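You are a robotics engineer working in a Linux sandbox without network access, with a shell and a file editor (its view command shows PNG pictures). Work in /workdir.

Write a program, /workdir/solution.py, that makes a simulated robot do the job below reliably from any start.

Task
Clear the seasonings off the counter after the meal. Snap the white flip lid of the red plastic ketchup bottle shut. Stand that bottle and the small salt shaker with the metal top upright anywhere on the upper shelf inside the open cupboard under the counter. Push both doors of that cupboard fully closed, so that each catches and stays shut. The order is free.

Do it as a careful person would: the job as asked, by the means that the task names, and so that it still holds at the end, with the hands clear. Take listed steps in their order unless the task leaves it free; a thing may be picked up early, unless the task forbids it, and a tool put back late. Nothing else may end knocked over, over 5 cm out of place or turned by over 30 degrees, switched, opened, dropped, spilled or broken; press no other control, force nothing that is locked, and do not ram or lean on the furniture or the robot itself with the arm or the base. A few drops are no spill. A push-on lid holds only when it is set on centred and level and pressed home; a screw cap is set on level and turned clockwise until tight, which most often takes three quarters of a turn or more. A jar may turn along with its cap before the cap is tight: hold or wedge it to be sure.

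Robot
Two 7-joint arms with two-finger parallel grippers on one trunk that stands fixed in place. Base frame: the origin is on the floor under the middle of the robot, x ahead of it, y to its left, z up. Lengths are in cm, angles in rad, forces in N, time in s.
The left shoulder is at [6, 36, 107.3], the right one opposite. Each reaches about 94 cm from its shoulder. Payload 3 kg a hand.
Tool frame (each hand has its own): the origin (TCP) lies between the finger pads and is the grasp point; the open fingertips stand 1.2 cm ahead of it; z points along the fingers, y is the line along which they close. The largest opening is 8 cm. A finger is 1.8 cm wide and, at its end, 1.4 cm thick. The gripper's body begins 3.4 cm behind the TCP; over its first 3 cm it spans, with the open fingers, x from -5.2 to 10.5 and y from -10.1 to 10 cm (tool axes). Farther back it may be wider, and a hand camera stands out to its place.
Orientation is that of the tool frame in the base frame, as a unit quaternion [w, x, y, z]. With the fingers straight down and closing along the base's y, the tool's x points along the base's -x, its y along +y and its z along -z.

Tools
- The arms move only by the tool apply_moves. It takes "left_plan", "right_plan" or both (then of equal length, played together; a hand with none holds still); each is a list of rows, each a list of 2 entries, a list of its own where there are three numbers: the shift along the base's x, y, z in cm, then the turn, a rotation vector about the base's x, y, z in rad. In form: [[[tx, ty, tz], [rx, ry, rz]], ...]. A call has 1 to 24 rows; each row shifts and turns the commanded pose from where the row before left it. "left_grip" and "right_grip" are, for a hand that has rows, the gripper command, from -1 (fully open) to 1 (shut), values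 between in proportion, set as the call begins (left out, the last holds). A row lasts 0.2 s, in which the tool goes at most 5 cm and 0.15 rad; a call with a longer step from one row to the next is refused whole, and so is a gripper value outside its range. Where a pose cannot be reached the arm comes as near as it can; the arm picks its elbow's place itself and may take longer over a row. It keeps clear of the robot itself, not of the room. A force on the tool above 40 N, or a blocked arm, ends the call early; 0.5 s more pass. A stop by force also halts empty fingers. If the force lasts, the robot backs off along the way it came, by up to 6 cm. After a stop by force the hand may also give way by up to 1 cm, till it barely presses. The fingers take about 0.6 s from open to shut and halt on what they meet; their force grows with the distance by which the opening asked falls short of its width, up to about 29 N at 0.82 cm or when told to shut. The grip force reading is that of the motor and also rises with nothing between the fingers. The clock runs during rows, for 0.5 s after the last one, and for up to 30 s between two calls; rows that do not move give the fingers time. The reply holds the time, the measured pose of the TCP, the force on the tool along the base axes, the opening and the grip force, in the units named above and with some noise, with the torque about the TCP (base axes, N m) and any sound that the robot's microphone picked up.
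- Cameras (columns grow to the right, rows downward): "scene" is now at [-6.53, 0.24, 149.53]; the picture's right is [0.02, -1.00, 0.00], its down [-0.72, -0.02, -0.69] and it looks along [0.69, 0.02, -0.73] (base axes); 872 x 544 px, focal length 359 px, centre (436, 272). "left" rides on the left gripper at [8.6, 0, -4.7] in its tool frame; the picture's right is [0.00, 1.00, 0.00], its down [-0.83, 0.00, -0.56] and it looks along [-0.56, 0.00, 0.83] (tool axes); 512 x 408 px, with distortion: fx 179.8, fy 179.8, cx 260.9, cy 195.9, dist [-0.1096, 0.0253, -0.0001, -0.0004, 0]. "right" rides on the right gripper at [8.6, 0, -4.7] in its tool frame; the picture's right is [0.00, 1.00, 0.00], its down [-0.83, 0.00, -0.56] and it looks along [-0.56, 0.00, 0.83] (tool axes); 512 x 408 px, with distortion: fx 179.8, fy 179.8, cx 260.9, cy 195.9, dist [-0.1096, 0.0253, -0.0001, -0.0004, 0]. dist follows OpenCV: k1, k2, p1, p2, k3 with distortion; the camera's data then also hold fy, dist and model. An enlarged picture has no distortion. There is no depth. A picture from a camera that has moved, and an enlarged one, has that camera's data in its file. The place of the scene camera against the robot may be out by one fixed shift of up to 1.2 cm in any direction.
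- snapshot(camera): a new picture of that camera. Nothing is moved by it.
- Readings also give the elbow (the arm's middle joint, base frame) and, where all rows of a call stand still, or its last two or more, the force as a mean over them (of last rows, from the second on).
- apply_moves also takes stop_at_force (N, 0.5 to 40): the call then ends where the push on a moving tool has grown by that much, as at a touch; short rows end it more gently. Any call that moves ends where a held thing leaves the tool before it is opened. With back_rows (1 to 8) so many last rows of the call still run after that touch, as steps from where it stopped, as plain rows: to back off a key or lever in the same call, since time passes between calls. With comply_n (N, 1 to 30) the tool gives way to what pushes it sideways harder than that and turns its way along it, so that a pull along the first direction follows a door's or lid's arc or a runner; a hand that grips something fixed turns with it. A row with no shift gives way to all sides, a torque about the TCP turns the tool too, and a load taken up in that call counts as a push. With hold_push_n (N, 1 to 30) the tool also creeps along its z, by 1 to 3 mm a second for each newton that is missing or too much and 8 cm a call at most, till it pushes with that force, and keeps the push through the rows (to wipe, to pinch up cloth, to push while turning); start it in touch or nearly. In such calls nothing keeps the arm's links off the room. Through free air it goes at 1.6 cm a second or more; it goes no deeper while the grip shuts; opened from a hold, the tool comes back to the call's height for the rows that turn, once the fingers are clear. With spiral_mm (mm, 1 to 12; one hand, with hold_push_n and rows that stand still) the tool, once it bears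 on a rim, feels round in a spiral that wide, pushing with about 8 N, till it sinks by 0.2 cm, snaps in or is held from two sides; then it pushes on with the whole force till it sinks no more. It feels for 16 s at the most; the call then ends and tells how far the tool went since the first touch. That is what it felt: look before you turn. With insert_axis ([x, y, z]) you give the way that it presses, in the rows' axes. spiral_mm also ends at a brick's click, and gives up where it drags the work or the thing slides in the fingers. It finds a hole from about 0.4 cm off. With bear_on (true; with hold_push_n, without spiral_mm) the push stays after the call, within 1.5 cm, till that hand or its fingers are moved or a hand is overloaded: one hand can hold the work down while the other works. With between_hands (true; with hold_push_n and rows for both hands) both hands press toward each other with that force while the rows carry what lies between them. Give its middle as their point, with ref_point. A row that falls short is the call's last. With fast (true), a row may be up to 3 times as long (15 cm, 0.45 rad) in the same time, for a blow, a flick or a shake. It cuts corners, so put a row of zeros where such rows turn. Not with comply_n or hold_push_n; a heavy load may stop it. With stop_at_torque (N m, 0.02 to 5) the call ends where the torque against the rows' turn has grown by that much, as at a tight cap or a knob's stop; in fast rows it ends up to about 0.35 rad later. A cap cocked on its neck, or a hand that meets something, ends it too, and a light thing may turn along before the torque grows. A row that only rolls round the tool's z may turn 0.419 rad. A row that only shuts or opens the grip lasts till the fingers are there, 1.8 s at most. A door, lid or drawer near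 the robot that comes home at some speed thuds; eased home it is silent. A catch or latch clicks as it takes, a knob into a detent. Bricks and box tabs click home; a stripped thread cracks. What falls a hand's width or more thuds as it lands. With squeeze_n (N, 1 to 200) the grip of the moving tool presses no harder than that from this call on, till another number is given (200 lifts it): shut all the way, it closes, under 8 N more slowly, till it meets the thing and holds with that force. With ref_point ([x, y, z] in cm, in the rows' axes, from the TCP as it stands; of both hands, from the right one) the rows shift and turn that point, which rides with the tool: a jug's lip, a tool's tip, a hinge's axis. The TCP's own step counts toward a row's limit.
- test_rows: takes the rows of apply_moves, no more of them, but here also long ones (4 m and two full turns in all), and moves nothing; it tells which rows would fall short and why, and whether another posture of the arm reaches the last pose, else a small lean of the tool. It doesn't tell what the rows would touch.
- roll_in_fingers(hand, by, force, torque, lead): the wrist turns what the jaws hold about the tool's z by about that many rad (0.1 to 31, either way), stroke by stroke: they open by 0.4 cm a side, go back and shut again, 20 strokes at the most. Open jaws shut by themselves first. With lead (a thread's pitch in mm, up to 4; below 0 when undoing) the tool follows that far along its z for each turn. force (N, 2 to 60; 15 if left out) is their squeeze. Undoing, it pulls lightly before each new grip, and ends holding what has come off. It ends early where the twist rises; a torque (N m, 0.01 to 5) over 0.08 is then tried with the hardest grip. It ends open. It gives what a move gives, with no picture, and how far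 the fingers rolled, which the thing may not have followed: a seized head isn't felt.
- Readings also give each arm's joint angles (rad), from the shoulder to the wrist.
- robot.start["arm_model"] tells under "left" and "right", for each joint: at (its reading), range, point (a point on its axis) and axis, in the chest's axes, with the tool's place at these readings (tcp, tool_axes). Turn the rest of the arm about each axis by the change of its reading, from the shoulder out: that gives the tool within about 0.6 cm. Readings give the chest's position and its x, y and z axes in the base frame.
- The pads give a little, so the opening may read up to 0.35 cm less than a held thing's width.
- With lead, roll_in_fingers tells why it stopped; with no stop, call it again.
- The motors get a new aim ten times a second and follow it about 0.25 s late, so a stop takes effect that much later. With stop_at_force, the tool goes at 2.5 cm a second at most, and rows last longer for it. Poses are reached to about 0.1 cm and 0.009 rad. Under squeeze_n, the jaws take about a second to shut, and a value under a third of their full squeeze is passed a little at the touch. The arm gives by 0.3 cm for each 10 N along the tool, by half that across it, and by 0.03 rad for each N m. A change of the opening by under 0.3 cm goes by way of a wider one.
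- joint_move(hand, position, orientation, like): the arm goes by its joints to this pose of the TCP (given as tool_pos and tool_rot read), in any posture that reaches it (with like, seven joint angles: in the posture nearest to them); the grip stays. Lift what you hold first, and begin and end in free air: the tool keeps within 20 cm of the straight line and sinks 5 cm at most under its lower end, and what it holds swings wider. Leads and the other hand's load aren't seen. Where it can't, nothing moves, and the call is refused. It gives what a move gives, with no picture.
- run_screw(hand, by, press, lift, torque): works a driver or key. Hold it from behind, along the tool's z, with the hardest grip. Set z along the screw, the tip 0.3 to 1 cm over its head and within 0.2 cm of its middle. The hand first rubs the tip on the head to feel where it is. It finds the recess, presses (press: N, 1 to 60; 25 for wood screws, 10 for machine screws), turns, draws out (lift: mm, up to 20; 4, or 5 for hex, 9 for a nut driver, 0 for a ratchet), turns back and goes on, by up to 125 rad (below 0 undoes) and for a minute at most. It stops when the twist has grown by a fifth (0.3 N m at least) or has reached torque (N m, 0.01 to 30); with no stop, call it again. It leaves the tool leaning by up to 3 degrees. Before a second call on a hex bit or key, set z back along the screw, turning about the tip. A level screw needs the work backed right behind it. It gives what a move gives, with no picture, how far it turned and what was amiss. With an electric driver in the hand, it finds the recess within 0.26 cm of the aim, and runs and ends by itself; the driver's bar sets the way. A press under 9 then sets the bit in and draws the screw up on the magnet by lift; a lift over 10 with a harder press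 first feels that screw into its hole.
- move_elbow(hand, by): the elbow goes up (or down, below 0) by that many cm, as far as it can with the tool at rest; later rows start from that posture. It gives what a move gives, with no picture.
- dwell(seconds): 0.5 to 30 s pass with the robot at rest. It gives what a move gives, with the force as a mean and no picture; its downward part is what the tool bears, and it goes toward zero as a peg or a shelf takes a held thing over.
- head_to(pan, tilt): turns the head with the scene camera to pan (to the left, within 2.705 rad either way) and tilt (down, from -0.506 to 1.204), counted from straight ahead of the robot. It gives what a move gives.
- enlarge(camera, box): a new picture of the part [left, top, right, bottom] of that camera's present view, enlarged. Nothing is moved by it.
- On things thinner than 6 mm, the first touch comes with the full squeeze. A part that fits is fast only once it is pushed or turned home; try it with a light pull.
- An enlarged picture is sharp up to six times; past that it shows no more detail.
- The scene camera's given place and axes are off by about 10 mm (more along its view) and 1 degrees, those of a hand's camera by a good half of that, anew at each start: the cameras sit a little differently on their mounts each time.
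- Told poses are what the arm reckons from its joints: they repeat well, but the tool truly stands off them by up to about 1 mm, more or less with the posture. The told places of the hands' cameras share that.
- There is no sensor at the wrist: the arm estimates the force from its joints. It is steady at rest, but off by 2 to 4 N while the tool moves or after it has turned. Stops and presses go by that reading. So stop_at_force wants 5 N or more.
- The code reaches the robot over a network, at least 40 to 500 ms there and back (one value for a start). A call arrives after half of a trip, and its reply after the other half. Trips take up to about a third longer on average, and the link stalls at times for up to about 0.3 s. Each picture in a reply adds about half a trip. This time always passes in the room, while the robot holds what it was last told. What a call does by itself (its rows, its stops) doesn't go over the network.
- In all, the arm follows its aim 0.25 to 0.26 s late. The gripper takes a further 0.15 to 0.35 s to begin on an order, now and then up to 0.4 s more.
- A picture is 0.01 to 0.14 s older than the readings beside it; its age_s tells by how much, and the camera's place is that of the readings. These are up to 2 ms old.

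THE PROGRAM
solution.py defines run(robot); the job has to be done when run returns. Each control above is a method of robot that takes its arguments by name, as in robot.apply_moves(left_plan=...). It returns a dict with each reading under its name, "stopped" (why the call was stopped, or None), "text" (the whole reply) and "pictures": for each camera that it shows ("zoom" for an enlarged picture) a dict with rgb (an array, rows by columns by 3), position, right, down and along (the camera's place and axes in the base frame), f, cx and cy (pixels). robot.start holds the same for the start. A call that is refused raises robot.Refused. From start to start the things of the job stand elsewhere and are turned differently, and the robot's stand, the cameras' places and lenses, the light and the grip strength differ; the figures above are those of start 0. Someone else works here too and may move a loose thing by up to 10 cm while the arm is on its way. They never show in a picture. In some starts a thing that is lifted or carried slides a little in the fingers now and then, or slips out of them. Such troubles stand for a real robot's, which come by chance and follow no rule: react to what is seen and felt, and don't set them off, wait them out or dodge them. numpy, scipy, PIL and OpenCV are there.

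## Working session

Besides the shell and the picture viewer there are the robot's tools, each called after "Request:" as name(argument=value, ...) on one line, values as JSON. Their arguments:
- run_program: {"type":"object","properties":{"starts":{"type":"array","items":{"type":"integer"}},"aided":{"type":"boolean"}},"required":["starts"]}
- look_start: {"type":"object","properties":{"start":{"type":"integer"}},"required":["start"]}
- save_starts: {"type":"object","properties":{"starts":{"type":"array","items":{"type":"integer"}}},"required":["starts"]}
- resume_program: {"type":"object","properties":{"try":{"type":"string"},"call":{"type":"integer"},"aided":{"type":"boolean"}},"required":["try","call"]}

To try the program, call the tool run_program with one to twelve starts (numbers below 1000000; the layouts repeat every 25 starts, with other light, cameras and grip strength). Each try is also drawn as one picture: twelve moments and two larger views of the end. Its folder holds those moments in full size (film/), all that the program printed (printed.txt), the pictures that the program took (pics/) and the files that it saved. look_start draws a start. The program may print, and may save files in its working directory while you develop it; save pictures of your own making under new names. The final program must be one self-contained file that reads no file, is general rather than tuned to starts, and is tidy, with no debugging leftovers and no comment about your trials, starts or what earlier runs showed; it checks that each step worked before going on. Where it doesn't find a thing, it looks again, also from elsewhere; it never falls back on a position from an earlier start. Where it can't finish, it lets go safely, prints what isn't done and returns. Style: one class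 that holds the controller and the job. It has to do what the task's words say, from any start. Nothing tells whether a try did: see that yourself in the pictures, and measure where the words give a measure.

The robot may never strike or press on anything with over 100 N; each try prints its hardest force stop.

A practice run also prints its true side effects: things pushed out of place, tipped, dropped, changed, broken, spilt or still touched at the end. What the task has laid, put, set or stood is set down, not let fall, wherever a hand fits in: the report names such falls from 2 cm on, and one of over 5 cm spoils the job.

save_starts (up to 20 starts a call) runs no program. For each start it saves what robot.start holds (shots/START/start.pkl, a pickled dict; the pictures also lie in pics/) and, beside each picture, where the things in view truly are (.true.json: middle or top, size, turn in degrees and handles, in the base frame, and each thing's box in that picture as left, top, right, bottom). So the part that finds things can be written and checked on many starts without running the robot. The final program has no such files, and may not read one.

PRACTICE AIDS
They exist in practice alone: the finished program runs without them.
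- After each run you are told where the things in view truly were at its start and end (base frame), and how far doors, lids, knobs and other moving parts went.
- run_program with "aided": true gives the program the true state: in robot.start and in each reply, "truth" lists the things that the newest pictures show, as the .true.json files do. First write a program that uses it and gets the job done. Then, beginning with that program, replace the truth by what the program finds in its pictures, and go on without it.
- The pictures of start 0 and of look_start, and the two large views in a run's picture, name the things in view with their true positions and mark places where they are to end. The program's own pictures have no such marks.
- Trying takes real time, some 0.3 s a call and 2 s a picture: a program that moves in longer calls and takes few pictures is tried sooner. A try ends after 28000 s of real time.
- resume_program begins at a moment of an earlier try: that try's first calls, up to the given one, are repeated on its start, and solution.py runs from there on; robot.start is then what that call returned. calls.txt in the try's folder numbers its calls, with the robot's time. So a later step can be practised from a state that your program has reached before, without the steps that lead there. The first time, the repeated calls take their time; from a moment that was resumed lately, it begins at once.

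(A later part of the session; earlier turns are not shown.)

```bash
cd /workdir && cat src/00_head.py src/10_arm.py src/20_kitchen.py
```

```text
"""Clears the seasonings off the counter: snaps the ketchup bottle's lid shut, stands the bottle and the salt shaker
on the cupboard's upper shelf and pushes both doors into their catches.

The cupboard, the things and whatever else is in the way are found in the cameras' pictures, and each move is planned
against them. The functions hold the geometry and the picture measures; the class Job holds the controller and the job.
Lengths are in cm, angles in rad.
"""
import itertools
import math
from collections import Counter
from contextlib import contextmanager, suppress
from functools import partial
from types import SimpleNamespace

import cv2
import numpy as np
from scipy import ndimage
from scipy.optimize import least_squares
from scipy.spatial.transform import Rotation

# ------------------------------------------------------------------ the robot
HANDS = ("left", "right")
OTHER = {"left": "right", "right": "left"}
SHOULDER = {"left": np.array([6.0, 36.0, 107.3]), "right": np.array([6.0, -36.0, 107.3])}
MIRROR = {"left": np.array([-1.0, 1, -1, 1, -1, 1, -1]), "right": np.ones(7)}
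LOW = np.array([-2.862, -1.727, -2.862, 0.105, -2.862, -0.575, -3.647])
HIGH = np.array([2.862, 1.727, 2.862, 3.036, 2.862, 3.124, 2.076])
LINKS = np.array([[0, 0, 0], [0, 0, 0], [0, 0, 31.6], [8.25, 0, 0], [-8.25, 0, 38.4], [0, 0, 0],
                  [-8.8, 0, 10.7], [0, 0, 10.0]])
STRAIGHT = math.atan2(8.25, 31.6) + math.atan2(8.25, 38.4)      # elbow angle of the stretched arm
LIMIT_GAP, ELBOW_GAP = 0.08, 0.16                               # kept from the stops and from STRAIGHT
CAMERA_AT = np.array([8.6, 0.0, -4.7])
CAMERA_AXES = np.array([[0, 1, 0], [-0.828, 0, -0.5607], [-0.5607, 0, 0.828]]).T
PADS = np.array([[-5.08, 4.84, 10.16], [5.08, 4.84, 10.16]])           # the open fingers' pads in the camera's axes
UP = np.array([0.0, 0.0, 1.0])
CORNERS = np.array(list(itertools.product((-1, 1), repeat=3))) / 1.3
SWING = np.array([75, 75, 45, 55, 25, 28, 11.0])                # cm that the hand may go per rad of each joint
FAR = 8.0                                                       # distances beyond this are all the same
ROOMY, TIGHT = 4.0, 1.0                                         # clearance that is ample, and the least allowed

# Balls that cover the right arm (the left is its mirror image): link, x, y, z, radius.
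ARM_BALLS = np.array([
    (0, 0, -3, 0, 6.6), (0, 0, -7.5, 0, 5.8), (0, 0, -1, -9, 6.2), (0, 0, 0, -16, 6.5), (0, 0, 0, -26, 9),
    (1, 0, 3, 0, 6.6), (1, 0, 7.5, 0, 5.8), (1, 0, 3, 7, 6.2), (1, 0, 0.5, 13, 6), (1, 0, 0, 19, 6),
    (2, 1, 0.5, -8, 6), (2, 4.5, 2.5, -3.5, 6), (2, 8.25, 3, 0, 5.9), (2, 8.25, 6, 0, 5.4),
    (3, 0, -3, 0, 5.9), (3, 0, -6, 0, 5.4), (3, -4.5, -2.5, 4.5, 6), (3, -8.25, 0, 10, 6),
    (4, 0, 0, -23.5, 5.9), (4, 0, 2, -19, 5.2), (4, 0, 5.5, -15, 4.2), (4, 0, 7.7, -10.5, 3.8),
    (4, 0, 8.3, -5.5, 4.2), (4, 0, 8, 0, 5.1), (4, 0, 3.5, 0, 5.1),
    (5, 0, -0.5, 0, 5.1), (5, -4.4, 0, -1, 5), (5, -8.8, 0, -3.8, 4.9), (5, -8.8, 0, 1.5, 4.8),
    (6, 0, 0, -3.9, 5)])
TRUNK_END, FOREARM, WRIST = 10, 18, 23                          # where these parts begin in ARM_BALLS
# Balls that cover the gripper's body and camera, in the tool frame: x, y, z, radius.
HAND_BALLS = np.array([(0, y, z, 2.2) for y in (-8.1, -4.9, -1.6, 1.6, 4.9, 8.1) for z in (-5.4, -8.6)]
                      + [(-4, 0, -5.4, 1.9), (-4, 0, -7.3, 1.9), (9.1, 0, -6.5, 2), (5.5, 0, -7.9, 1.3),
                         (0, 7.2, -12.3, 2.5), (0, -7.2, -12.3, 2.5)])


def finger_balls(gap):
    return np.array([(0, side * (gap / 2 + y), z, r) for side in (-1, 1)
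                     for y, z, r in ((0.7, 0.25, 1.0), (1.4, -2.0, 1.25))])


def finger_outline(gap):
    """Balls that cover all that the hand's camera sees of the fingers."""
    return np.array([(0, side * (gap / 2 + y), z, r) for side in (-1, 1)
                     for y, z, r in ((0.6, 0.4, 1.45), (0.9, -0.7, 1.5), (1.5, -1.8, 1.55), (1.3, -2.9, 1.7))])


def turn(angle, i, j):
    """Rotation matrices that turn axis i toward axis j."""
    angle = np.asarray(angle, float)
    m = np.zeros(angle.shape + (3, 3))
    m[..., 3 - i - j, 3 - i - j] = 1
    m[..., i, i] = m[..., j, j] = np.cos(angle)
    m[..., j, i] = np.sin(angle)
    m[..., i, j] = -m[..., j, i]
    return m


def rot_y(angle):
    return turn(angle, 2, 0)


def rot_z(angle):
    return turn(angle, 0, 1)


def unit(v):
    return v / np.linalg.norm(v, axis=-1, keepdims=True)


def wrap(angle):
    return (angle + np.pi) % (2 * np.pi) - np.pi


def heading(angle):
    return np.stack([np.cos(angle), np.sin(angle), np.zeros_like(angle)], -1)


def bearing(v):
    return np.arctan2(v[..., 1], v[..., 0])


def grid(*axes):
    """All combinations of the given values, one flat array for each."""
    return [a.ravel() for a in np.meshgrid(*axes, indexing="ij")]


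def tool_axes(azimuth, pitch, roll):
    """Fingers toward azimuth and down by pitch; roll 0 has the camera below, pi above."""
    return rot_z(azimuth) @ rot_y(np.pi / 2 + pitch) @ rot_z(roll)


def link_frames(hand, q):
    """Origins and axes of the seven links and the tool, for rows of joint angles."""
    q = np.atleast_2d(q) * MIRROR[hand]
    origin, axes = np.tile(SHOULDER[hand], (len(q), 1)), np.tile(np.eye(3), (len(q), 1, 1))
    origins, frames = [], []
    for j, link in enumerate(LINKS):
        origin = origin + axes @ link
        if j < 7:
            axes = axes @ (rot_y(q[:, j]) if j % 2 else rot_z(q[:, j]))
        origins.append(origin)
        frames.append(axes)
    return np.stack(origins, 1), np.stack(frames, 1)


def tool_poses(hand, q):
    origins, frames = link_frames(hand, q)
    return origins[:, 7], frames[:, 7]


def within_limits(q):
    inside = np.all((q >= LOW + LIMIT_GAP) & (q <= HIGH - LIMIT_GAP), -1)
    return inside & (q[..., 3] >= STRAIGHT + ELBOW_GAP)


def postures(hand, pos, axes, samples=32):
    """Joint angles that reach the tool poses, and the index of the pose that each one reaches."""
    pose = np.repeat(np.arange(len(pos)), samples)
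    q7 = np.tile(np.linspace(LOW[6] + 0.15, HIGH[6] - 0.15, samples), len(pos)) * MIRROR[hand][6]
    link6 = axes[pose] @ rot_z(-q7)
    back = SHOULDER[hand] - (pos[pose] - 20.7 * link6[:, :, 2] + 8.8 * link6[:, :, 0])
    upper, lower = np.linalg.norm(LINKS[2] + LINKS[3]), np.linalg.norm(LINKS[4])
    bend = ((back ** 2).sum(1) - upper ** 2 - lower ** 2) / (2 * upper * lower)
    near = np.abs(bend) < 1
    pose, q7, link6, back = pose[near], q7[near], link6[near], back[near]
    q4 = np.arccos(bend[near]) + STRAIGHT
    in4 = -LINKS[4] - rot_y(-q4) @ (LINKS[2] + LINKS[3])
    in6 = np.einsum("nji,nj->ni", link6, back)
    sine = -in6[:, 1] / in4[:, 0]
    first = np.arcsin(np.clip(sine, -1, 1))
    middle, found, reached = (LOW + HIGH) / 2, [], []
    for q5 in (first, np.pi - first):
        q6 = np.arctan2(in4[:, 0] * np.cos(q5), in4[:, 2]) - np.arctan2(in6[:, 0], in6[:, 2])
        link3 = link6 @ rot_y(-q6) @ rot_z(-q5) @ rot_y(-q4)
        for s in (1, -1):
            q1 = np.arctan2(s * link3[:, 1, 2], s * link3[:, 0, 2])
            q2 = s * np.arccos(np.clip(link3[:, 2, 2], -1, 1))
            q3 = np.arctan2(s * link3[:, 2, 1], -s * link3[:, 2, 0])
            q = wrap(np.stack([q1, q2, q3, q4, q5, q6, q7], 1) * MIRROR[hand] - middle) + middle
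            good = (np.abs(sine) < 1) & within_limits(q) & (np.abs(q[:, 2]) < 2.2)
            found.append(q[good])
            reached.append(pose[good])
    return np.vstack(found), np.concatenate(reached)


def jacobian(hand, origins, frames):
    axis = np.stack([frames[:, j, :, 1 if j % 2 else 2] for j in range(7)], 1) * MIRROR[hand][:, None]
    return np.concatenate([np.cross(axis, origins[:, 7:] - origins[:, :7]), axis], 2).transpose(0, 2, 1)


def converge(hand, q, pos, axes):
    """The joint angles nearest to the rows of q that reach the poses, and which of them do."""
    weight = np.array([1, 1, 1, 30, 30, 30.0])
    for _ in range(6):
        origins, frames = link_frames(hand, q)
        twist = Rotation.from_matrix(axes @ frames[:, 7].transpose(0, 2, 1)).as_rotvec()
        error = np.hstack([pos - origins[:, 7], twist]) * weight
        if np.abs(error).max() < 0.01:
            break
        jac = jacobian(hand, origins, frames) * weight[:, None]
        step = jac.transpose(0, 2, 1) @ np.linalg.solve(jac @ jac.transpose(0, 2, 1) + 0.05 * np.eye(6),
                                                        error[..., None])
        q = q + np.clip(step[..., 0], -0.25, 0.25)
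    return q, (np.abs(error).max(1) < 0.1) & within_limits(q)


def upright(hand, q, up):
    """The posture near q in which the tool-frame direction up points upward."""
    for _ in range(8):
        origins, frames = link_frames(hand, q)
        now = frames[0, 7] @ up
        if now[2] > 0.9999:
            break
        jac = np.cross(jacobian(hand, origins, frames)[0, 3:].T, now).T
        q = q + np.clip(jac.T @ np.linalg.solve(jac @ jac.T + 1e-3 * np.eye(3), UP - now), -0.4, 0.4)
    return q


def arm_balls(hand, q, tool_balls):
    """Centres (postures by balls by 3) and radii of the balls of the arm and of those on its tool."""
    origins, frames = link_frames(hand, q)
    link = ARM_BALLS[:, 0].astype(int)
    local = ARM_BALLS[:, 1:4] * [1, MIRROR[hand][0], 1]
    arm = origins[:, link] + np.einsum("nbij,bj->nbi", frames[:, link], local)
    tool = origins[:, 7:] + tool_balls[:, :3] @ frames[:, 7].transpose(0, 2, 1)
    return np.concatenate([arm, tool], 1).astype(np.float32), np.r_[ARM_BALLS[:, 4], tool_balls[:, 3]]


def block(frame, xs, ys, zs, pad=0.0):
    """An obstacle (centre, half sizes, yaw, padding) from its spans in a frame (x, y, yaw)."""
    centre = rot_z(frame[2]) @ [np.mean(xs), np.mean(ys), np.mean(zs)] + [frame[0], frame[1], 0]
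    return [*centre, np.ptp(xs) / 2, np.ptp(ys) / 2, np.ptp(zs) / 2, frame[2], pad]


OWN_BLOCKS = [block((0, 0, 0), *spans) for spans in (
    ((-20, 16.9), (-49, 49), (70, 74)), ((-8, 8), (-8, 8), (0, 70)),
    ((-18, -12), (-3, 3), (74, 145)), ((-22, -3), (-9, 9), (142, 162)))]
ARM_BASE = {hand: block((*SHOULDER[hand][:2], 0), (-2, 0), (0, 0), (74, 112), 13.5) for hand in HANDS}


def distance_to(blocks, centres, radii):
    """The least distance, FAR at most, between the blocks and each row of balls.

    A block may also be a function that gives the distances of points."""
    least, radii = np.full(len(centres), FAR, np.float32), np.asarray(radii, np.float32)
    for distances in filter(callable, blocks):
        least = np.minimum(least, (distances(centres) - radii).min(1))
    blocks = np.array([b for b in blocks if not callable(b)], np.float32).reshape(-1, 8)

    def gaps(b, points):
        x, y = points[..., 0] - b[..., 0], points[..., 1] - b[..., 1]
        cos, sin = np.cos(b[..., 6]), np.sin(b[..., 6])
        u, v = np.abs(cos * x + sin * y) - b[..., 3], np.abs(cos * y - sin * x) - b[..., 4]
        w = np.abs(points[..., 2] - b[..., 2]) - b[..., 5]
        outside = np.sqrt(np.maximum(u, 0) ** 2 + np.maximum(v, 0) ** 2 + np.maximum(w, 0) ** 2)
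        return outside + np.minimum(np.maximum(np.maximum(u, v), w), 0) - b[..., 7]

    for start in range(0, len(centres), 256):
        part = centres[start:start + 256]
        middle = (part.max(0) + part.min(0)) / 2
        spread = np.linalg.norm(part - middle, axis=2).max(0) + radii
        near, ball = np.nonzero(gaps(blocks[:, None], middle) - spread < FAR)
        if len(near):
            some = least[start:start + 256]
            np.minimum(some, (gaps(blocks[near], part[:, ball]) - radii[ball]).min(1), out=some)
    return least


def self_distance(centres, radii):
    """The least distance of the wrist and tool from the same arm's lower links and forearm."""
    def between(a, b):
        apart = np.linalg.norm(centres[:, a, None] - centres[:, None, b], axis=3)
        return (apart - radii[a, None] - radii[None, b]).min((1, 2))

    tool = slice(len(ARM_BALLS), None)
    return np.minimum(between(slice(WRIST, None), slice(0, TRUNK_END)), between(tool, slice(FOREARM, WRIST)) + 2)


def clearance(hand, q, blocks, tool_balls):
    """How far the arm stays from the blocks, from itself and from the other arm's base in each posture."""
    q, blocks = np.atleast_2d(q), [*blocks, ARM_BASE[OTHER[hand]]]
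    result = np.zeros(len(q))
    for start in range(0, len(q), 1024):
        centres, radii = arm_balls(hand, q[start:start + 1024], tool_balls)
        result[start:start + 1024] = np.minimum(distance_to(blocks, centres[:, 5:], radii[5:]),
                                                self_distance(centres, radii))
    return result


def tool_clearance(pos, axes, blocks, tool_balls):
    """How far the balls on the tool stay from the blocks in each pose."""
    centres = pos[:, None] + tool_balls[:, :3] @ axes.transpose(0, 2, 1)
    return distance_to(blocks, centres.astype(np.float32), tool_balls[:, 3])


def find_route(hand, start, goal, blocks, tool_balls, rng, up=None, margin=3.5, effort=700):
    """Postures from start to goal between which the joints may run straight (RRT-Connect), or None.

    With up, that tool-frame direction is kept pointing upward."""
    ends = np.array([start, goal])
    at_ends = clearance(hand, ends, blocks, tool_balls) - 0.2

    def passable(a, b):
        q = np.linspace(a, b, int(np.abs(b - a) @ SWING / 2.5) + 2)
        away = np.linalg.norm(q[:, None] - ends, axis=2)
        needed = np.minimum(margin, (at_ends + 6 * np.maximum(away - 0.15, 0)).min(1))
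        if up is not None:
            lean = np.arccos(np.clip(tool_poses(hand, q)[1][:, 2] @ up, -1, 1))
            if lean.max() > 0.12 + lean[[0, -1]].max():
                return False
        return bool(np.all(clearance(hand, q, blocks, tool_balls) >= needed))

    def grow(tree, target):
        nodes, parents = tree
        i = int(np.argmin(((np.array(nodes) - target) ** 2).sum(1)))
        for _ in range(12):
            left = np.linalg.norm(target - nodes[i])
            q = target if left < 0.4 else nodes[i] + (target - nodes[i]) * 0.4 / left
            if up is not None and left >= 0.4:
                q = upright(hand, q, up)
            if np.linalg.norm(target - q) > left - 0.05 and q is not target:
                break
            if not (q is target or within_limits(q)) or not passable(nodes[i], q):
                break
            nodes.append(q)
            parents.append(i)
            i = len(nodes) - 1
            if q is target:
                return i, True
        return i, False

    def trace(tree, i):
        return [] if i < 0 else trace(tree, tree[1][i]) + [tree[0][i]]

    if passable(start, goal):
        return [start, goal]
    trees = ([start], [-1]), ([goal], [-1])
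    for n in range(effort):
        mine, other = trees[n % 2], trees[1 - n % 2]
        centre = mine[0][rng.integers(len(mine[0]))] if n % 4 < 2 else start + rng.random() * (goal - start)
        target = np.clip(centre + rng.normal(0, 0.25 + 0.6 * rng.random(), 7), LOW + 0.15, HIGH - 0.15)
        i, _ = grow(mine, target if up is None else np.clip(upright(hand, target, up), LOW + 0.15, HIGH - 0.15))
        j, met = grow(other, mine[0][i])
        if met:
            route = trace(mine, i) + trace(other, j)[-2::-1]
            route = route[::-1] if n % 2 else route
            break
    else:
        return None
    for _ in range(40):                                         # cut corners
        i, j = np.sort(rng.integers(len(route) - 1, size=2))
        a, b = (route[k] + rng.random() * (route[k + 1] - route[k]) for k in (i, j))
        if i < j and passable(a, b):
            route = route[:i + 1] + [a, b] + route[j + 1:]
    kept = [0]
    while kept[-1] < len(route) - 1:
        i = kept[-1]
        kept.append(next(j for j in range(len(route) - 1, i, -1) if j == i + 1 or passable(route[i], route[j])))
    return [route[i] for i in kept]


def strain(q):
    """How near the postures are to a joint's stop or to the stretched arm, from 0 (far) to 1."""
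    spare = np.minimum(np.minimum(q - LOW, HIGH - q).min(-1) / 0.4, (q[..., 3] - STRAIGHT) / 0.5)
    return 1 - np.minimum(spare, 1)


def strokes(hand, plan, least, keep=400, start=None):
    """Ways to lead the tool through the poses of a plan's candidates, best first; with start, from that posture.

    The plan holds pos and axes (candidates by steps), the blocks and the tool's balls for each step (scenes),
    the step that is hardest to reach (key) and a bonus for each candidate."""
    pos, scenes, key = plan.pos, plan.scenes, plan.key
    axes = np.broadcast_to(plan.axes, pos.shape + (3,))
    index = np.flatnonzero((np.linalg.norm(pos - SHOULDER[hand], axis=2).max(1) < 94.5) & (plan.bonus > -FAR))
    room = np.full(len(pos), ROOMY)
    for step, scene in enumerate(scenes):
        room[index] = np.minimum(room[index], tool_clearance(pos[index, step], axes[index, step], *scene))
        index = index[room[index] > least]
    if start is None:
        q, reached = postures(hand, pos[index, key], axes[index, key], 20)
        index = index[reached]
    else:
        q = np.tile(start, (len(index), 1))
    room = np.minimum(room[index], clearance(hand, q, *scenes[key]))
    order = np.argsort(-(room - strain(q) + plan.bonus[index]))
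    order = order[room[order] > least]
    seen, rank = {}, np.zeros(len(order))
    for n, i in enumerate(index[order]):
        rank[n] = seen[i] = seen.get(i, -1) + 1
    order = order[np.argsort(np.arange(len(order)) * (1 + rank), kind="stable")[:keep]]
    index, room, way = index[order], room[order], np.repeat(q[order, None], len(scenes), 1)
    for step in [*range(key + 1, len(scenes)), *range(key - 1, -1, -1)]:
        if len(index):
            before = way[:, step + (1 if step < key else -1)]
            q, good = converge(hand, before, pos[index, step], axes[index, step])
            way[:, step], room = q, np.minimum(room, clearance(hand, q, *scenes[step]))
            good &= (np.abs(q - before).max(1) < 0.7) & (room > least)
            index, room, way = index[good], room[good], way[good]
    merit = room - strain(way).max(1) + plan.bonus[index]
    order = np.argsort(-merit)
    index = index[order]
    return SimpleNamespace(index=index, pos=pos[index], axes=axes[index], q=way[order], room=room[order],
                           merit=merit[order])


def search(hand, make_plan, low, high, rng, count=2500, draws=4):
    """The best strokes among the plans made from random choices between low and high, refined round the best."""
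    for _ in range(draws):
        ways = refine(hand, make_plan, low, high, rng, count)
        if len(ways.q):
            break
    return ways


def refine(hand, make_plan, low, high, rng, count):
    choices, kept = rng.uniform(low, high, (count, len(low))), []
    for least, spread in ((-2.0, 0.07), (-0.5, 0.03), (TIGHT, 0.0)):
        ways = strokes(hand, make_plan(*choices.T), least)
        ways.choice = choices[ways.index]
        kept.append(picked(ways, ways.room > TIGHT))
        if not len(ways.q) or np.sum(kept[-1].merit > ROOMY - 0.7) > 40:
            break
        choices = ways.choice[rng.integers(min(len(ways.q), 50), size=count // 4)]
        choices = np.clip(choices + spread * np.subtract(high, low) * rng.normal(size=choices.shape), low, high)
    return joined(kept)


def ease(plan):
    """A plan's merit, up to that of an easy one; the least of all if there is no plan."""
    return min(plan.merit, 2.8) if plan else -FAR


def joined(parts):
    ways = SimpleNamespace(**{key: np.concatenate([getattr(part, key) for part in parts]) for key in vars(parts[0])})
    return picked(ways, np.argsort(-ways.merit))


def picked(ways, which):
    return SimpleNamespace(**{key: values[which] for key, values in vars(ways).items()})


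# ------------------------------------------------------------------ the kitchen and the things
# Kitchen frame: on the floor midway between the cupboard's hinges, x into the cupboard, y to the left.
COUNTER, COUNTER_EDGE, SHELF, SHELF_EDGE, INSIDE = 91.4, -3.8, 52.3, 3.5, 43.7
HINGE, DOOR_WIDTH, DOOR_THICK, DOOR_FOOT, DOOR_TOP = 45.55, 45.4, 1.9, 15.0, 87.3
# For each surface: its front edge, its half width, and the height and overhang allowed for what lies on it.
SURFACES = {COUNTER: (COUNTER_EDGE, 90, 4.0, 0.0), SHELF: (SHELF_EDGE, 41, 10.0, 2.5)}
# The room over each surface in which a thing not yet found may be, and the room that the doors may take up.
ROOM_OVER = {COUNTER: ((-6, 80), (-200, 100), (COUNTER, COUNTER + 26)), SHELF: ((0, 80), (-45, 45), (SHELF, COUNTER))}
DOOR_ROOM = ((-50, 80), (-52, 52), (0, 90))
DOORS = {"left door": 1, "right door": -1}
FURNITURE = (((COUNTER_EDGE, 80), (-200, 100), (88.1, COUNTER)), ((2, 12), (-45, 45), (85.5, 88.1)),
             ((SHELF_EDGE, 80), (-45, 45), (0, SHELF)), ((2, 80), (INSIDE, 100), (0, 88)),
             ((2, 80), (-200, -INSIDE), (0, 88)), ((-4.5, 2), (-200, -50), (0, 88)),
             ((52, 80), (-200, 100), (COUNTER, 220)), ((35, 80), (-200, 100), (145, 220)),
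             ((-200, 80), (110, 130), (0, 220)))

# For each thing: where the pads take it, what they measure there, and balls (height, radius) that cover it.
THINGS = {
    "bottle": SimpleNamespace(height=20.6, radius=4.1, thickness=4.9, grip_at=18.6, gaps=(3.0, 4.8),
                              pitches=(-0.2, 0.75), least_fit=0.12,
                              balls=((4.1, 4.3), (8, 4.3), (12, 4.3), (16, 2.8))),
    "shaker": SimpleNamespace(height=8.8, radius=2.1, thickness=3.9, grip_at=6.6, gaps=(2.8, 4.6),
                              pitches=(0.25, 1.2), least_fit=0.06,
                              balls=((2, 2.3), (5, 2.3)))}
CAP_RADIUS, LID_PIVOT, LID_THICK, LID_OPEN = 2.05, 19.7, 0.9, math.radians(100)
PITCH_STEP = 0.06
SHUT, HOLDING, OPEN = 0.0, 1.5, 8.0                             # shut fingers wider than HOLDING hold something
LIFT = 2.0                                                      # how high a thing is carried over a surface
OPEN_HAND = np.vstack([HAND_BALLS, finger_balls(OPEN)])
SHUT_HAND = np.vstack([HAND_BALLS, finger_balls(SHUT)])
# Points round the shut fingers from their tips backward; the first four are the corners of the tips.
FINGER_POINTS = np.array([(0.9 * x, (1.4 + max(0.0, 0.4 - z) / 2) * y, z) for z in np.arange(1.2, -3, -0.3)
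                          for x, y in ((1, 1), (1, -1), (-1, 1), (-1, -1), (1, 0), (-1, 0), (0, 1), (0, -1))])


def placed(frame, points):
    """Points given in a frame (x, y, yaw), in the base frame."""
    return np.asarray(points, float) @ rot_z(frame[2]).T + [frame[0], frame[1], 0]


def within(frame, points):
    """Points given in the base frame, in a frame (x, y, yaw)."""
    return (np.asarray(points, float) - [frame[0], frame[1], 0]) @ rot_z(frame[2])


def door_frame(kitchen, side, angle):
    """The frame on a door's hinge whose x is the way that the door is pushed shut."""
    return (*placed(kitchen, [0, side * HINGE, 0])[:2], kitchen[2] - side * angle)


def door_blocks(kitchen, side, angle):
    frame = door_frame(kitchen, side, angle)
    return [block(frame, (0, DOOR_THICK), (0, -side * DOOR_WIDTH), (DOOR_FOOT, DOOR_TOP)),
            block(frame, (-4.6, 0), (-side * 41.3, -side * 43.9), (68, 82.5))]


def thing_poses(name, rows, level, lying):
    """Feet and axes of a thing for rows of its middle's x and y and its yaw."""
    kind, axes = THINGS[name], rot_z(rows[:, 2]) @ rot_y(np.pi / 2 * lying)
    middles = np.c_[rows[:, :2], np.full(len(rows), level + (kind.thickness if lying else kind.height) / 2)]
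    return middles - axes[:, :, 2] * kind.height / 2, axes


def make_thing(name, row, level, lying=False, lid_open=False):
    """A thing on a level. The yaw in its row is the bearing of the lid's hinge, or of its top if it lies."""
    (foot,), (axes,) = thing_poses(name, np.array([row], float), level, lying)
    return SimpleNamespace(name=name, row=np.array(row), yaw=row[2], foot=foot, axes=axes, level=level, lying=lying,
                           lid_open=lid_open, vouched=False)


def spine(thing):
    """Points along a thing's axis from its foot to its top."""
    return thing.foot + np.outer([0.15, 0.5, 1], thing.axes[:, 2] * THINGS[thing.name].height)


def thing_blocks(thing):
    """The obstacles that cover a thing."""
    kind, level = THINGS[thing.name], thing.level

    def post(radius, low, high):
        span = (-0.7 * radius, 0.7 * radius)
        return [block((*thing.row[:2], turned), span, span, (level + low, level + high - 0.2 * radius), 0.2 * radius)
                for turned in (0, np.pi / 4)]

    if thing.lying:
        return [block(thing.row, (-kind.height / 2, kind.height / 2), (-kind.radius, kind.radius),
                      (level, level + kind.thickness))]
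    if thing.name == "shaker":
        return post(2.1, 0, 6.5) + post(1.7, 6.5, 8.8)
    lid = block(thing.row, (2.2, 3.0), (-1.4, 1.4), (level + 20, level + 23.3), 0.6)
    body = block(thing.row, (-1, 1), (-2.6, 2.6), (level, level + 14), 1.5)
    return post(CAP_RADIUS, 15, 20.6) + [body] + [lid] * thing.lid_open


def loaded_hand(name, axes, slack=0.0):
    """The balls of a hand that holds the thing upright with these tool axes, or by some slack askew."""
    kind = THINGS[name]
    load = [(*(axes[2] * (height - kind.grip_at)), radius + slack * (1 - height / kind.grip_at))
            for height, radius in kind.balls]
    return np.vstack([HAND_BALLS, finger_balls(4.0), load])


def grip_style(pitch, flip):
    """A whole number for the way a hand holds a thing: its pitch in steps, and whether the camera is above."""
    return 2 * np.round(pitch / PITCH_STEP).astype(int) + (flip > 0.5)


def style_axes(azimuth, style):
    return tool_axes(azimuth, style // 2 * PITCH_STEP, style % 2 * np.pi)


def leading_point(axes, toward):
    """The place on the shut fingers' tips, from the TCP, that leads when they move in a direction."""
    corners = FINGER_POINTS[:4] @ axes.transpose(0, 2, 1)
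    ahead = corners @ toward
    weight = np.exp((ahead - ahead.max(1, keepdims=True)) / 0.3)
    point = (corners * weight[..., None]).sum(1) / weight.sum(1, keepdims=True)
    return point + np.outer(ahead.max(1) - point @ toward, toward)


def on_lid(bottle, angle, axes, off=0.0, reach=2.6):
    """TCP places at which the shut fingers stand off the back of the lid when it is open by angle."""
    back = heading(bottle.yaw)
    along, out = UP * math.sin(angle) - back * math.cos(angle), back * math.sin(angle) + UP * math.cos(angle)
    tcp = along * reach - leading_point(axes, -out)
    points = tcp[:, None] + FINGER_POINTS @ axes.transpose(0, 2, 1)
    beyond = np.hypot(points @ along - 2.0, points @ np.cross(along, out)) - CAP_RADIUS
    sunk = (-(points @ out) - 3 * np.maximum(beyond, 0)).max(1)
    return bottle.foot + back * 2.0 + UP * LID_PIVOT + tcp + np.outer(sunk + LID_THICK + off, out)


def on_door(kitchen, side, angle, radius, height, axes, inner, off=0.0):
    """TCP places at which the shut fingers stand off a door's outer or inner face."""
    frame = door_frame(kitchen, side, angle)
    sign = -1 if inner else 1
    toward = sign * heading(frame[2])
    spot = placed(frame, np.stack([np.full(len(radius), DOOR_THICK * inner), -side * radius, height], 1))
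    tcp = spot - leading_point(axes, toward)
    x, y, z = np.moveaxis(within(frame, tcp[:, None] + FINGER_POINTS @ axes.transpose(0, 2, 1)), 2, 0)
    beyond = np.maximum(np.maximum(-side * y - DOOR_WIDTH, z - DOOR_TOP), 0)
    return tcp - np.outer((sign * (x - DOOR_THICK * inner) - 3 * beyond).max(1) + off, toward)
```

```bash
cd /workdir && cat src/40_job.py src/42_look.py
```

```text
# ------------------------------------------------------------------ the job
class Job:
    """The controller and the job. A step that goes wrong raises RuntimeError and is tried anew."""

    def __init__(self, robot):
        self.robot, self.now = robot, robot.start
        self.rng = np.random.default_rng(0)
        self.mount = {}                 # hand: how its camera sits off the told place
        self.kitchen = None             # the kitchen's frame
        self.door = {}                  # door: how far it is open
        self.clutter = {}               # level: a block for whatever else is on it
        self.where = {}                 # name: a thing whose pose is known
        self.lost = {}                  # name: a thing that has to be looked for, as it was last known
        self.load = dict.fromkeys(HANDS)
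        self.doubted = set()            # doors that may not be where they were left
        self.parked = set()
        self.surveyed = self.clicked = self.snapped = False

    # ---------------------------------------------------------- readings and plain moves
    def joints(self, hand):
        return np.array(self.now[hand + "_joint angles"])

    def pose(self, hand):
        axes = Rotation.from_quat(np.roll(self.now[hand + "_tool_rot"], -1)).as_matrix()
        return np.array(self.now[hand + "_tool_pos"]), axes

    def gap(self, hand):
        return self.now[hand + "_finger_gap"]

    def command(self, control, **arguments):
        self.now = getattr(self.robot, control)(**arguments)
        self.clicked |= "click" in str(self.now.get("heard"))
        return self.now["stopped"]

    def grip(self, hand, opening):
        if abs(self.gap(hand) - opening) > 0.2:
            self.command("apply_moves", **{hand + "_plan": [[[0, 0, 0], [0, 0, 0]]], hand + "_grip": 1 - opening / 4})

    def let_go(self, hand):
        """Opens the fingers bit by bit, so that what they held can settle between them, and then fully."""
        for _ in range(3):
            self.grip(hand, min(self.gap(hand) + 0.75, OPEN))
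        self.grip(hand, OPEN)

    def lead(self, hand, poses, pace=1.5, **options):
        """Leads the tool straight from pose to pose, by pace cm a row. Tells whether something stopped it."""
        rows, (pos, axes) = [], self.pose(hand)
        for next_pos, next_axes in poses:
            shift, twist = next_pos - pos, Rotation.from_matrix(next_axes @ axes.T).as_rotvec()
            count = int(max(np.linalg.norm(shift) / pace, np.linalg.norm(twist) / 0.06)) + 1
            rows += [[(shift / count).tolist(), (twist / count).tolist()]] * count
            pos, axes = next_pos, next_axes
        self.parked.discard(hand)
        for first in range(0, len(rows), 24):
            if self.command("apply_moves", **{hand + "_plan": rows[first:first + 24]}, **options):
                return True
        return False

    def slide(self, hand, poses, pace=1.5):
        """Leads the tool through free air, and checks that it arrives."""
        if self.lead(hand, poses, pace) or np.linalg.norm(self.pose(hand)[0] - poses[-1][0]) > 0.8:
            raise RuntimeError(f"the {hand} hand did not arrive ({self.now['stopped']})")

    def swing_arm(self, hand, q, splits=2):
        """Moves an arm by its joints to a posture, in halves if the whole move is refused."""
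        pos, axes = tool_poses(hand, q)
        try:
            stopped = self.command("joint_move", hand=hand, position=pos[0].tolist(), like=q.tolist(),
                                   orientation=np.roll(Rotation.from_matrix(axes[0]).as_quat(), 1).tolist())
        except self.robot.Refused as refusal:
            if not splits:
                raise RuntimeError(f"the {hand} arm refused a move ({refusal})") from None
            self.swing_arm(hand, (self.joints(hand) + q) / 2, splits - 1)
            self.swing_arm(hand, q, splits - 1)
        else:
            if stopped:
                raise RuntimeError(f"the {hand} arm was stopped ({stopped})")

    def follow(self, hand, route):
        self.parked.discard(hand)
        for a, b in zip(route, route[1:]):
            for q in np.linspace(a, b, int(np.abs(b - a).max() / (0.6 if self.load[hand] else 1.0)) + 2)[1:]:
                self.swing_arm(hand, q)
                if self.load[hand]:
                    self.check_hold(hand)

    # ---------------------------------------------------------- planning
    def blocks(self, hand=None, without=(), door=None):
        """All that an arm has to keep clear of; with no hand named, the other arm is left out."""
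        blocks = OWN_BLOCKS + [block(self.kitchen, *spans) for spans in FURNITURE] + list(self.clutter.values())
        for name, angle in {**self.door, **(door or {})}.items():
            if name not in without:
                blocks += door_blocks(self.kitchen, DOORS[name], angle)
        for name, thing in self.where.items():
            if name not in without:
                blocks += thing_blocks(thing)
        for name, thing in self.lost.items():
            if name not in without:
                blocks.append(block(self.kitchen, *ROOM_OVER[thing.level]))
        if hand:
            blocks += self.arm_blocks(OTHER[hand], np.vstack([OPEN_HAND, self.hand_balls(OTHER[hand])]), 3)
        return blocks

    def arm_blocks(self, hand, tool_balls, pad):
        centres, radii = arm_balls(hand, self.joints(hand), tool_balls)
        return [[*centre, 0, 0, 0, 0, radius + pad] for centre, radius in zip(centres[0], radii)]

    def hand_balls(self, hand):
        if self.load[hand]:
            return self.load[hand].balls
        return np.vstack([HAND_BALLS, finger_balls(self.gap(hand))])

    def go_to_any(self, hand, goals, merits):
        """Takes the arm to the best of the goal postures that a route leads to, and tells which that is."""
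        start, load = self.joints(hand), self.load[hand]
        blocks, balls = self.blocks(hand), self.hand_balls(hand)
        worth = np.where(clearance(hand, goals, blocks, balls) > 0, merits, -np.inf)
        worth -= 0.25 * np.linalg.norm(goals - start, axis=1)
        for _ in range(min(6, np.isfinite(worth).sum())):
            best = int(np.argmax(worth))
            route = find_route(hand, start, goals[best], blocks, balls, self.rng, load and load.up)
            if route:
                self.follow(hand, route)
                return best
            worth = worth - 1.5 * (np.linalg.norm(goals - goals[best], axis=1) < 0.8)
            worth[best] = -np.inf
        raise RuntimeError(f"no route for the {hand} arm")

    def park(self, hand):
        """Folds an empty arm up, away from the work."""
        if hand in self.parked or self.load[hand]:
            return
        q1, q2, q4 = grid(np.linspace(-1.6, 1.6, 17), [-0.7, -0.4], [1.6, 2.0])
        q = np.stack([q1, q2, 0 * q1, q4, 0 * q1, np.full(len(q1), 1.5), np.zeros(len(q1))], 1)
        tool = tool_poses(hand, q)[0]
        away = np.linalg.norm(tool - placed(self.kitchen, [-10, 0, 110]), axis=1)
        apart = np.linalg.norm(tool - SHOULDER[OTHER[hand]], axis=1)
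        room = np.minimum(clearance(hand, q, self.blocks(hand), OPEN_HAND), 6)
        self.go_to_any(hand, q, room + np.minimum(away, 75) / 8 + np.minimum(apart, 80) / 8)
        self.parked.add(hand)

    def ways_from_here(self, hand, pos, axes, balls, least, bonus=0.0):
        """The free ones, best first, of the candidate rows of poses that lead on from where the tool is."""
        plan = SimpleNamespace(pos=pos, axes=axes, scenes=[(self.blocks(hand), balls)] * pos.shape[1], key=0,
                               bonus=np.zeros(len(pos)) + bonus)
        return strokes(hand, plan, least, start=self.joints(hand))

    def best_ways(self, make_plan, low, high, hands=HANDS):
        """The better hand for a stroke, and its ways to make it; None if neither hand can."""
        found = {hand: search(hand, make_plan, low, high, self.rng) for hand in hands}
        merit = {hand: ways.merit[0] - 0.4 * (hand in self.parked) for hand, ways in found.items() if len(ways.q)}
        hand = max(merit, key=merit.get, default=None)
        return hand, found.get(hand)

    def begin(self, hand, ways, opening):
        """Takes a hand to the start of one of its strokes, and gives that stroke."""
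        self.park(OTHER[hand])
        self.grip(hand, opening)
        return picked(ways, self.go_to_any(hand, ways.q[:, 0], ways.merit))

    # ---------------------------------------------------------- looking
    def view_of(self, camera, picture):
        balls = []
        for hand in HANDS:
            centres, radii = arm_balls(hand, self.joints(hand), np.vstack([HAND_BALLS, finger_outline(self.gap(hand))]))
            balls.append(np.c_[centres[0], radii + (camera != hand)])
        return make_view(camera, picture, np.vstack(balls), self.mount.get(camera, np.zeros(6)))

    def take(self, camera):
        return self.view_of(camera, self.robot.snapshot(camera=camera)["pictures"][camera])

    def zoom(self, view, sights, margin):
        """An enlarged picture of the part of the present view that holds the sights (points) and a margin."""
        pixels = project(view, (sights[:, None] + margin * CORNERS).reshape(-1, 3))
        low, high = pixels.min(0), pixels.max(0)
        half = np.clip(((high - low) / view.size).max(), 1 / 6, 0.8) * view.size / 2
        middle = np.clip((low + high) / 2, half, view.size - half)
        reply = self.robot.enlarge(camera=view.camera, box=[int(v) for v in (*(middle - half), *(middle + half))])
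        return self.view_of(view.camera, reply["pictures"]["zoom"])

    def screens(self):
        """The parts of the robot's body and of the kitchen that may hide things."""
        return (OWN_BLOCKS + [block(self.kitchen, *FURNITURE[n]) for n in (0, 1, 3, 4)]
                + [door_blocks(self.kitchen, DOORS[name], angle)[0] for name, angle in self.door.items()])

    def look_at(self, sights, elevations, distance, earlier=(), hands=HANDS):
        """A picture of the sights (points), from another side than the earlier views if that can be done."""
        target, scene = sights.mean(0), (self.blocks(), OPEN_HAND)
        screens = self.screens() + [b for thing in self.where.values() for b in thing_blocks(thing)]
        for hand in filter(self.load.get, HANDS):
            hands, scene = [OTHER[hand]], (self.blocks(OTHER[hand]), OPEN_HAND)
            screens += self.arm_blocks(hand, HAND_BALLS, 0)

        def make_plan(azimuth, elevation, away, roll, nod):
            sight = tool_axes(self.kitchen[2] + azimuth, elevation, roll)
            eyes, camera = target - away[:, None] * sight[:, :, 2], sight @ turn(-nod, 1, 2)
            x, y, z = np.moveaxis((sights - eyes[:, None]) @ camera, 2, 0)
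            shown = in_sight(eyes[:, None], sights, screens) & (np.abs(x) < 1.3 * z) & (-z < y) & (y < 0.4 * z)
            bonus = 8 * shown.mean(1) - 3 * np.abs(away / distance - 1)
            if earlier:
                alike = sight[:, :, 2] @ unit(target - np.array([view.pos for view in earlier])).T
                bonus += 5 * np.minimum(np.arccos(np.minimum(alike.max(1), 1)) - 0.8, 0)
            for view in earlier if len(hands) == 1 else ():
                bonus -= np.maximum(camera[:, :, 0] @ view.axes[:, 0] - 0.3, 0) * (view.camera in hands)
            axes = camera @ CAMERA_AXES.T
            return SimpleNamespace(pos=(eyes - axes @ CAMERA_AT)[:, None], axes=axes[:, None], scenes=[scene], key=0,
                                   bonus=np.maximum(bonus - 8, 0.5 - FAR))

        hand, ways = self.best_ways(make_plan, [-2, elevations[0], 0.7 * distance, -np.pi, 0.05],
                                    [2, elevations[1], 1.7 * distance, np.pi, 0.35], hands)
        if not hand:
            raise RuntimeError("no hand can bring its camera into place")
        self.begin(hand, ways, OPEN)
        return self.take(hand)

    def look_round(self):
        """Finds the cupboard roughly, turning the head and the wrists if the first pictures do not show it."""
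        views = [self.view_of(camera, picture) for camera, picture in self.robot.start["pictures"].items()]
        for pan in (0.7, -0.7, 0.0, None):
            found = find_cupboard(views, self.rng)
            if found is not None:
                self.kitchen, self.door = found[:3], dict(zip(DOORS, found[3:]))
                return
            if pan is not None:
                with suppress(self.robot.Refused):
                    self.command("head_to", pan=pan, tilt=0.8)
                for hand in HANDS:
                    self.lead(hand, [(self.pose(hand)[0], tool_axes(pan, 1.35, 0))])
                views += [self.take(camera) for camera in ("scene", *HANDS)]
        raise RuntimeError("the cupboard is not in sight")

    def survey(self):
        """Measures the cameras' mounts and the cupboard, and finds the things and what else is in the way."""
        if self.kitchen is None:
            self.look_round()
        self.where, self.lost = {}, {}
        self.clutter = {COUNTER: block(self.kitchen, *ROOM_OVER[COUNTER]), SHELF: block(self.kitchen, *DOOR_ROOM)}
        sights, views = lattice(self.kitchen, [2, 26], [-30, 0, 30], COUNTER + 2).reshape(-1, 3), []
        for hand in sorted(HANDS, key=lambda hand: -np.linalg.norm(SHOULDER[hand] - sights.mean(0))):
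            for _ in range(3):
                views.append(self.look_at(sights, (0.6, 1.45), 50, views, [hand]))
        self.mount = calibrate(views, self.kitchen)
        views = [make_view(view.camera, view.picture, view.balls, self.mount[view.camera]) for view in views]
        found = fit_cupboard(views, [*self.kitchen, *self.door.values()], [1.5, 1.5, 0.02, 0.05, 0.05], self.rng)
        self.kitchen, self.door = found[:3], dict(zip(DOORS, found[3:]))
        self.clutter = {level: block(self.kitchen, *ROOM_OVER[level]) for level in SURFACES}
        for name in THINGS:
            self.seek(make_thing(name, [*sights.mean(0)[:2], 0], COUNTER), views)
        self.clutter[COUNTER] = find_clutter(views, self.kitchen, COUNTER, [], self.where.values())
        sights, views = lattice(self.kitchen, [7, 17], np.arange(-35, 16, 10), SHELF + 1).reshape(-1, 3), []
        for _ in range(3):
            views.append(self.look_at(sights, (0.5, 0.95), 42, views))
        self.clutter[SHELF] = find_clutter(views, self.kitchen, SHELF, self.screens(), [])
        self.surveyed = True

    def seek(self, last, views=()):
        """Looks for a thing on its level, each time from a new side, till a fresh picture bears its pose out."""
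        name, level, kind, views = last.name, last.level, THINGS[last.name], list(views)
        edge, width = SURFACES[level][:2]
        places = lattice(self.kitchen, np.arange(edge, 50, 0.7), np.arange(-width, width, 0.7), level).reshape(-1, 3)
        if self.surveyed:
            places = places[self.free_space(places, name) > 0]
        found = None
        for looks in range(8):
            if len(views) > 1:
                found = max((find_thing(name, views, places, lying, self.rng) for lying in (False, True)),
                            key=lambda thing: thing.evidence)
            likely = found if found and found.fit > kind.least_fit / 2 else last
            views.append(self.look_at(spine(likely), (0.8, 1.3) if likely.lying and level == COUNTER else (0.45, 1.0),
                                      28 + kind.height / 2, views[len(views) - 2 * looks:]))
            views.append(self.zoom(views[-1], spine(likely), 4.5 if likely is found else 16))
            if likely is found and fit_thing(found, views[-1:], self.rng, pull=8).fit > 1.5 * kind.least_fit:
                found = fit_thing(found, views, self.rng)
                if name == "bottle" and not found.lying:
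                    found = find_lid(found, views)
                    self.snapped &= not found.lid_open
                found.vouched = np.linalg.norm(found.foot - last.foot) < 0.6
                self.where[name] = found
                return
        raise RuntimeError(f"the {name} is not in sight")

    def find_again(self, name):
        for hand in HANDS:
            self.retreat(hand)
        self.seek(self.lost[name])
        del self.lost[name]

    @contextmanager
    def handling(self, name):
        """If something goes wrong in here, the thing is no longer known to be where it was."""
        try:
            yield
        except RuntimeError:
            self.lost[name] = self.where.pop(name)
            raise

    def confirm(self, hand, name):
        """Checks from where the hand is that a thing is as it should be."""
        thing, least, views = self.where[name], THINGS[name].least_fit, [self.take(hand)]
        here = rival = fit_thing(thing, views, self.rng, pull=8)
        seen = (thing.vouched or here.fit > least
                or fit_thing(thing, [self.zoom(views[0], spine(thing), 4.5)], self.rng, pull=8).fit > 1.5 * least)
        if name == "bottle":
            near = np.arange(-10, 10, 0.7)
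            places = lattice(thing.row, near, near, thing.level).reshape(-1, 3)
            rival = find_thing(name, views, places, thing.lying, self.rng)
        moved = np.linalg.norm(rival.foot - thing.foot) > 1.5 and here.evidence < 0.7 * rival.evidence - 6
        with self.handling(name):
            if moved or not seen:
                raise RuntimeError(f"the {name} is not seen where it should be")

    def check_door(self, name):
        """Looks how far a door stands open; what the hand felt holds unless an open door is clearly seen."""
        side, views = DOORS[name], []
        frame = door_frame(self.kitchen, side, max(self.door[name], 0.3))
        sights = placed(frame, [[0, -side * radius, DOOR_TOP + 2] for radius in (22, 34, 46)])
        for _ in range(2):
            views.append(self.look_at(sights, (0.7, 1.3), 40, views))
        self.door[name] = find_door(views, self.kitchen, side) or self.door[name]
        self.doubted.remove(name)
```

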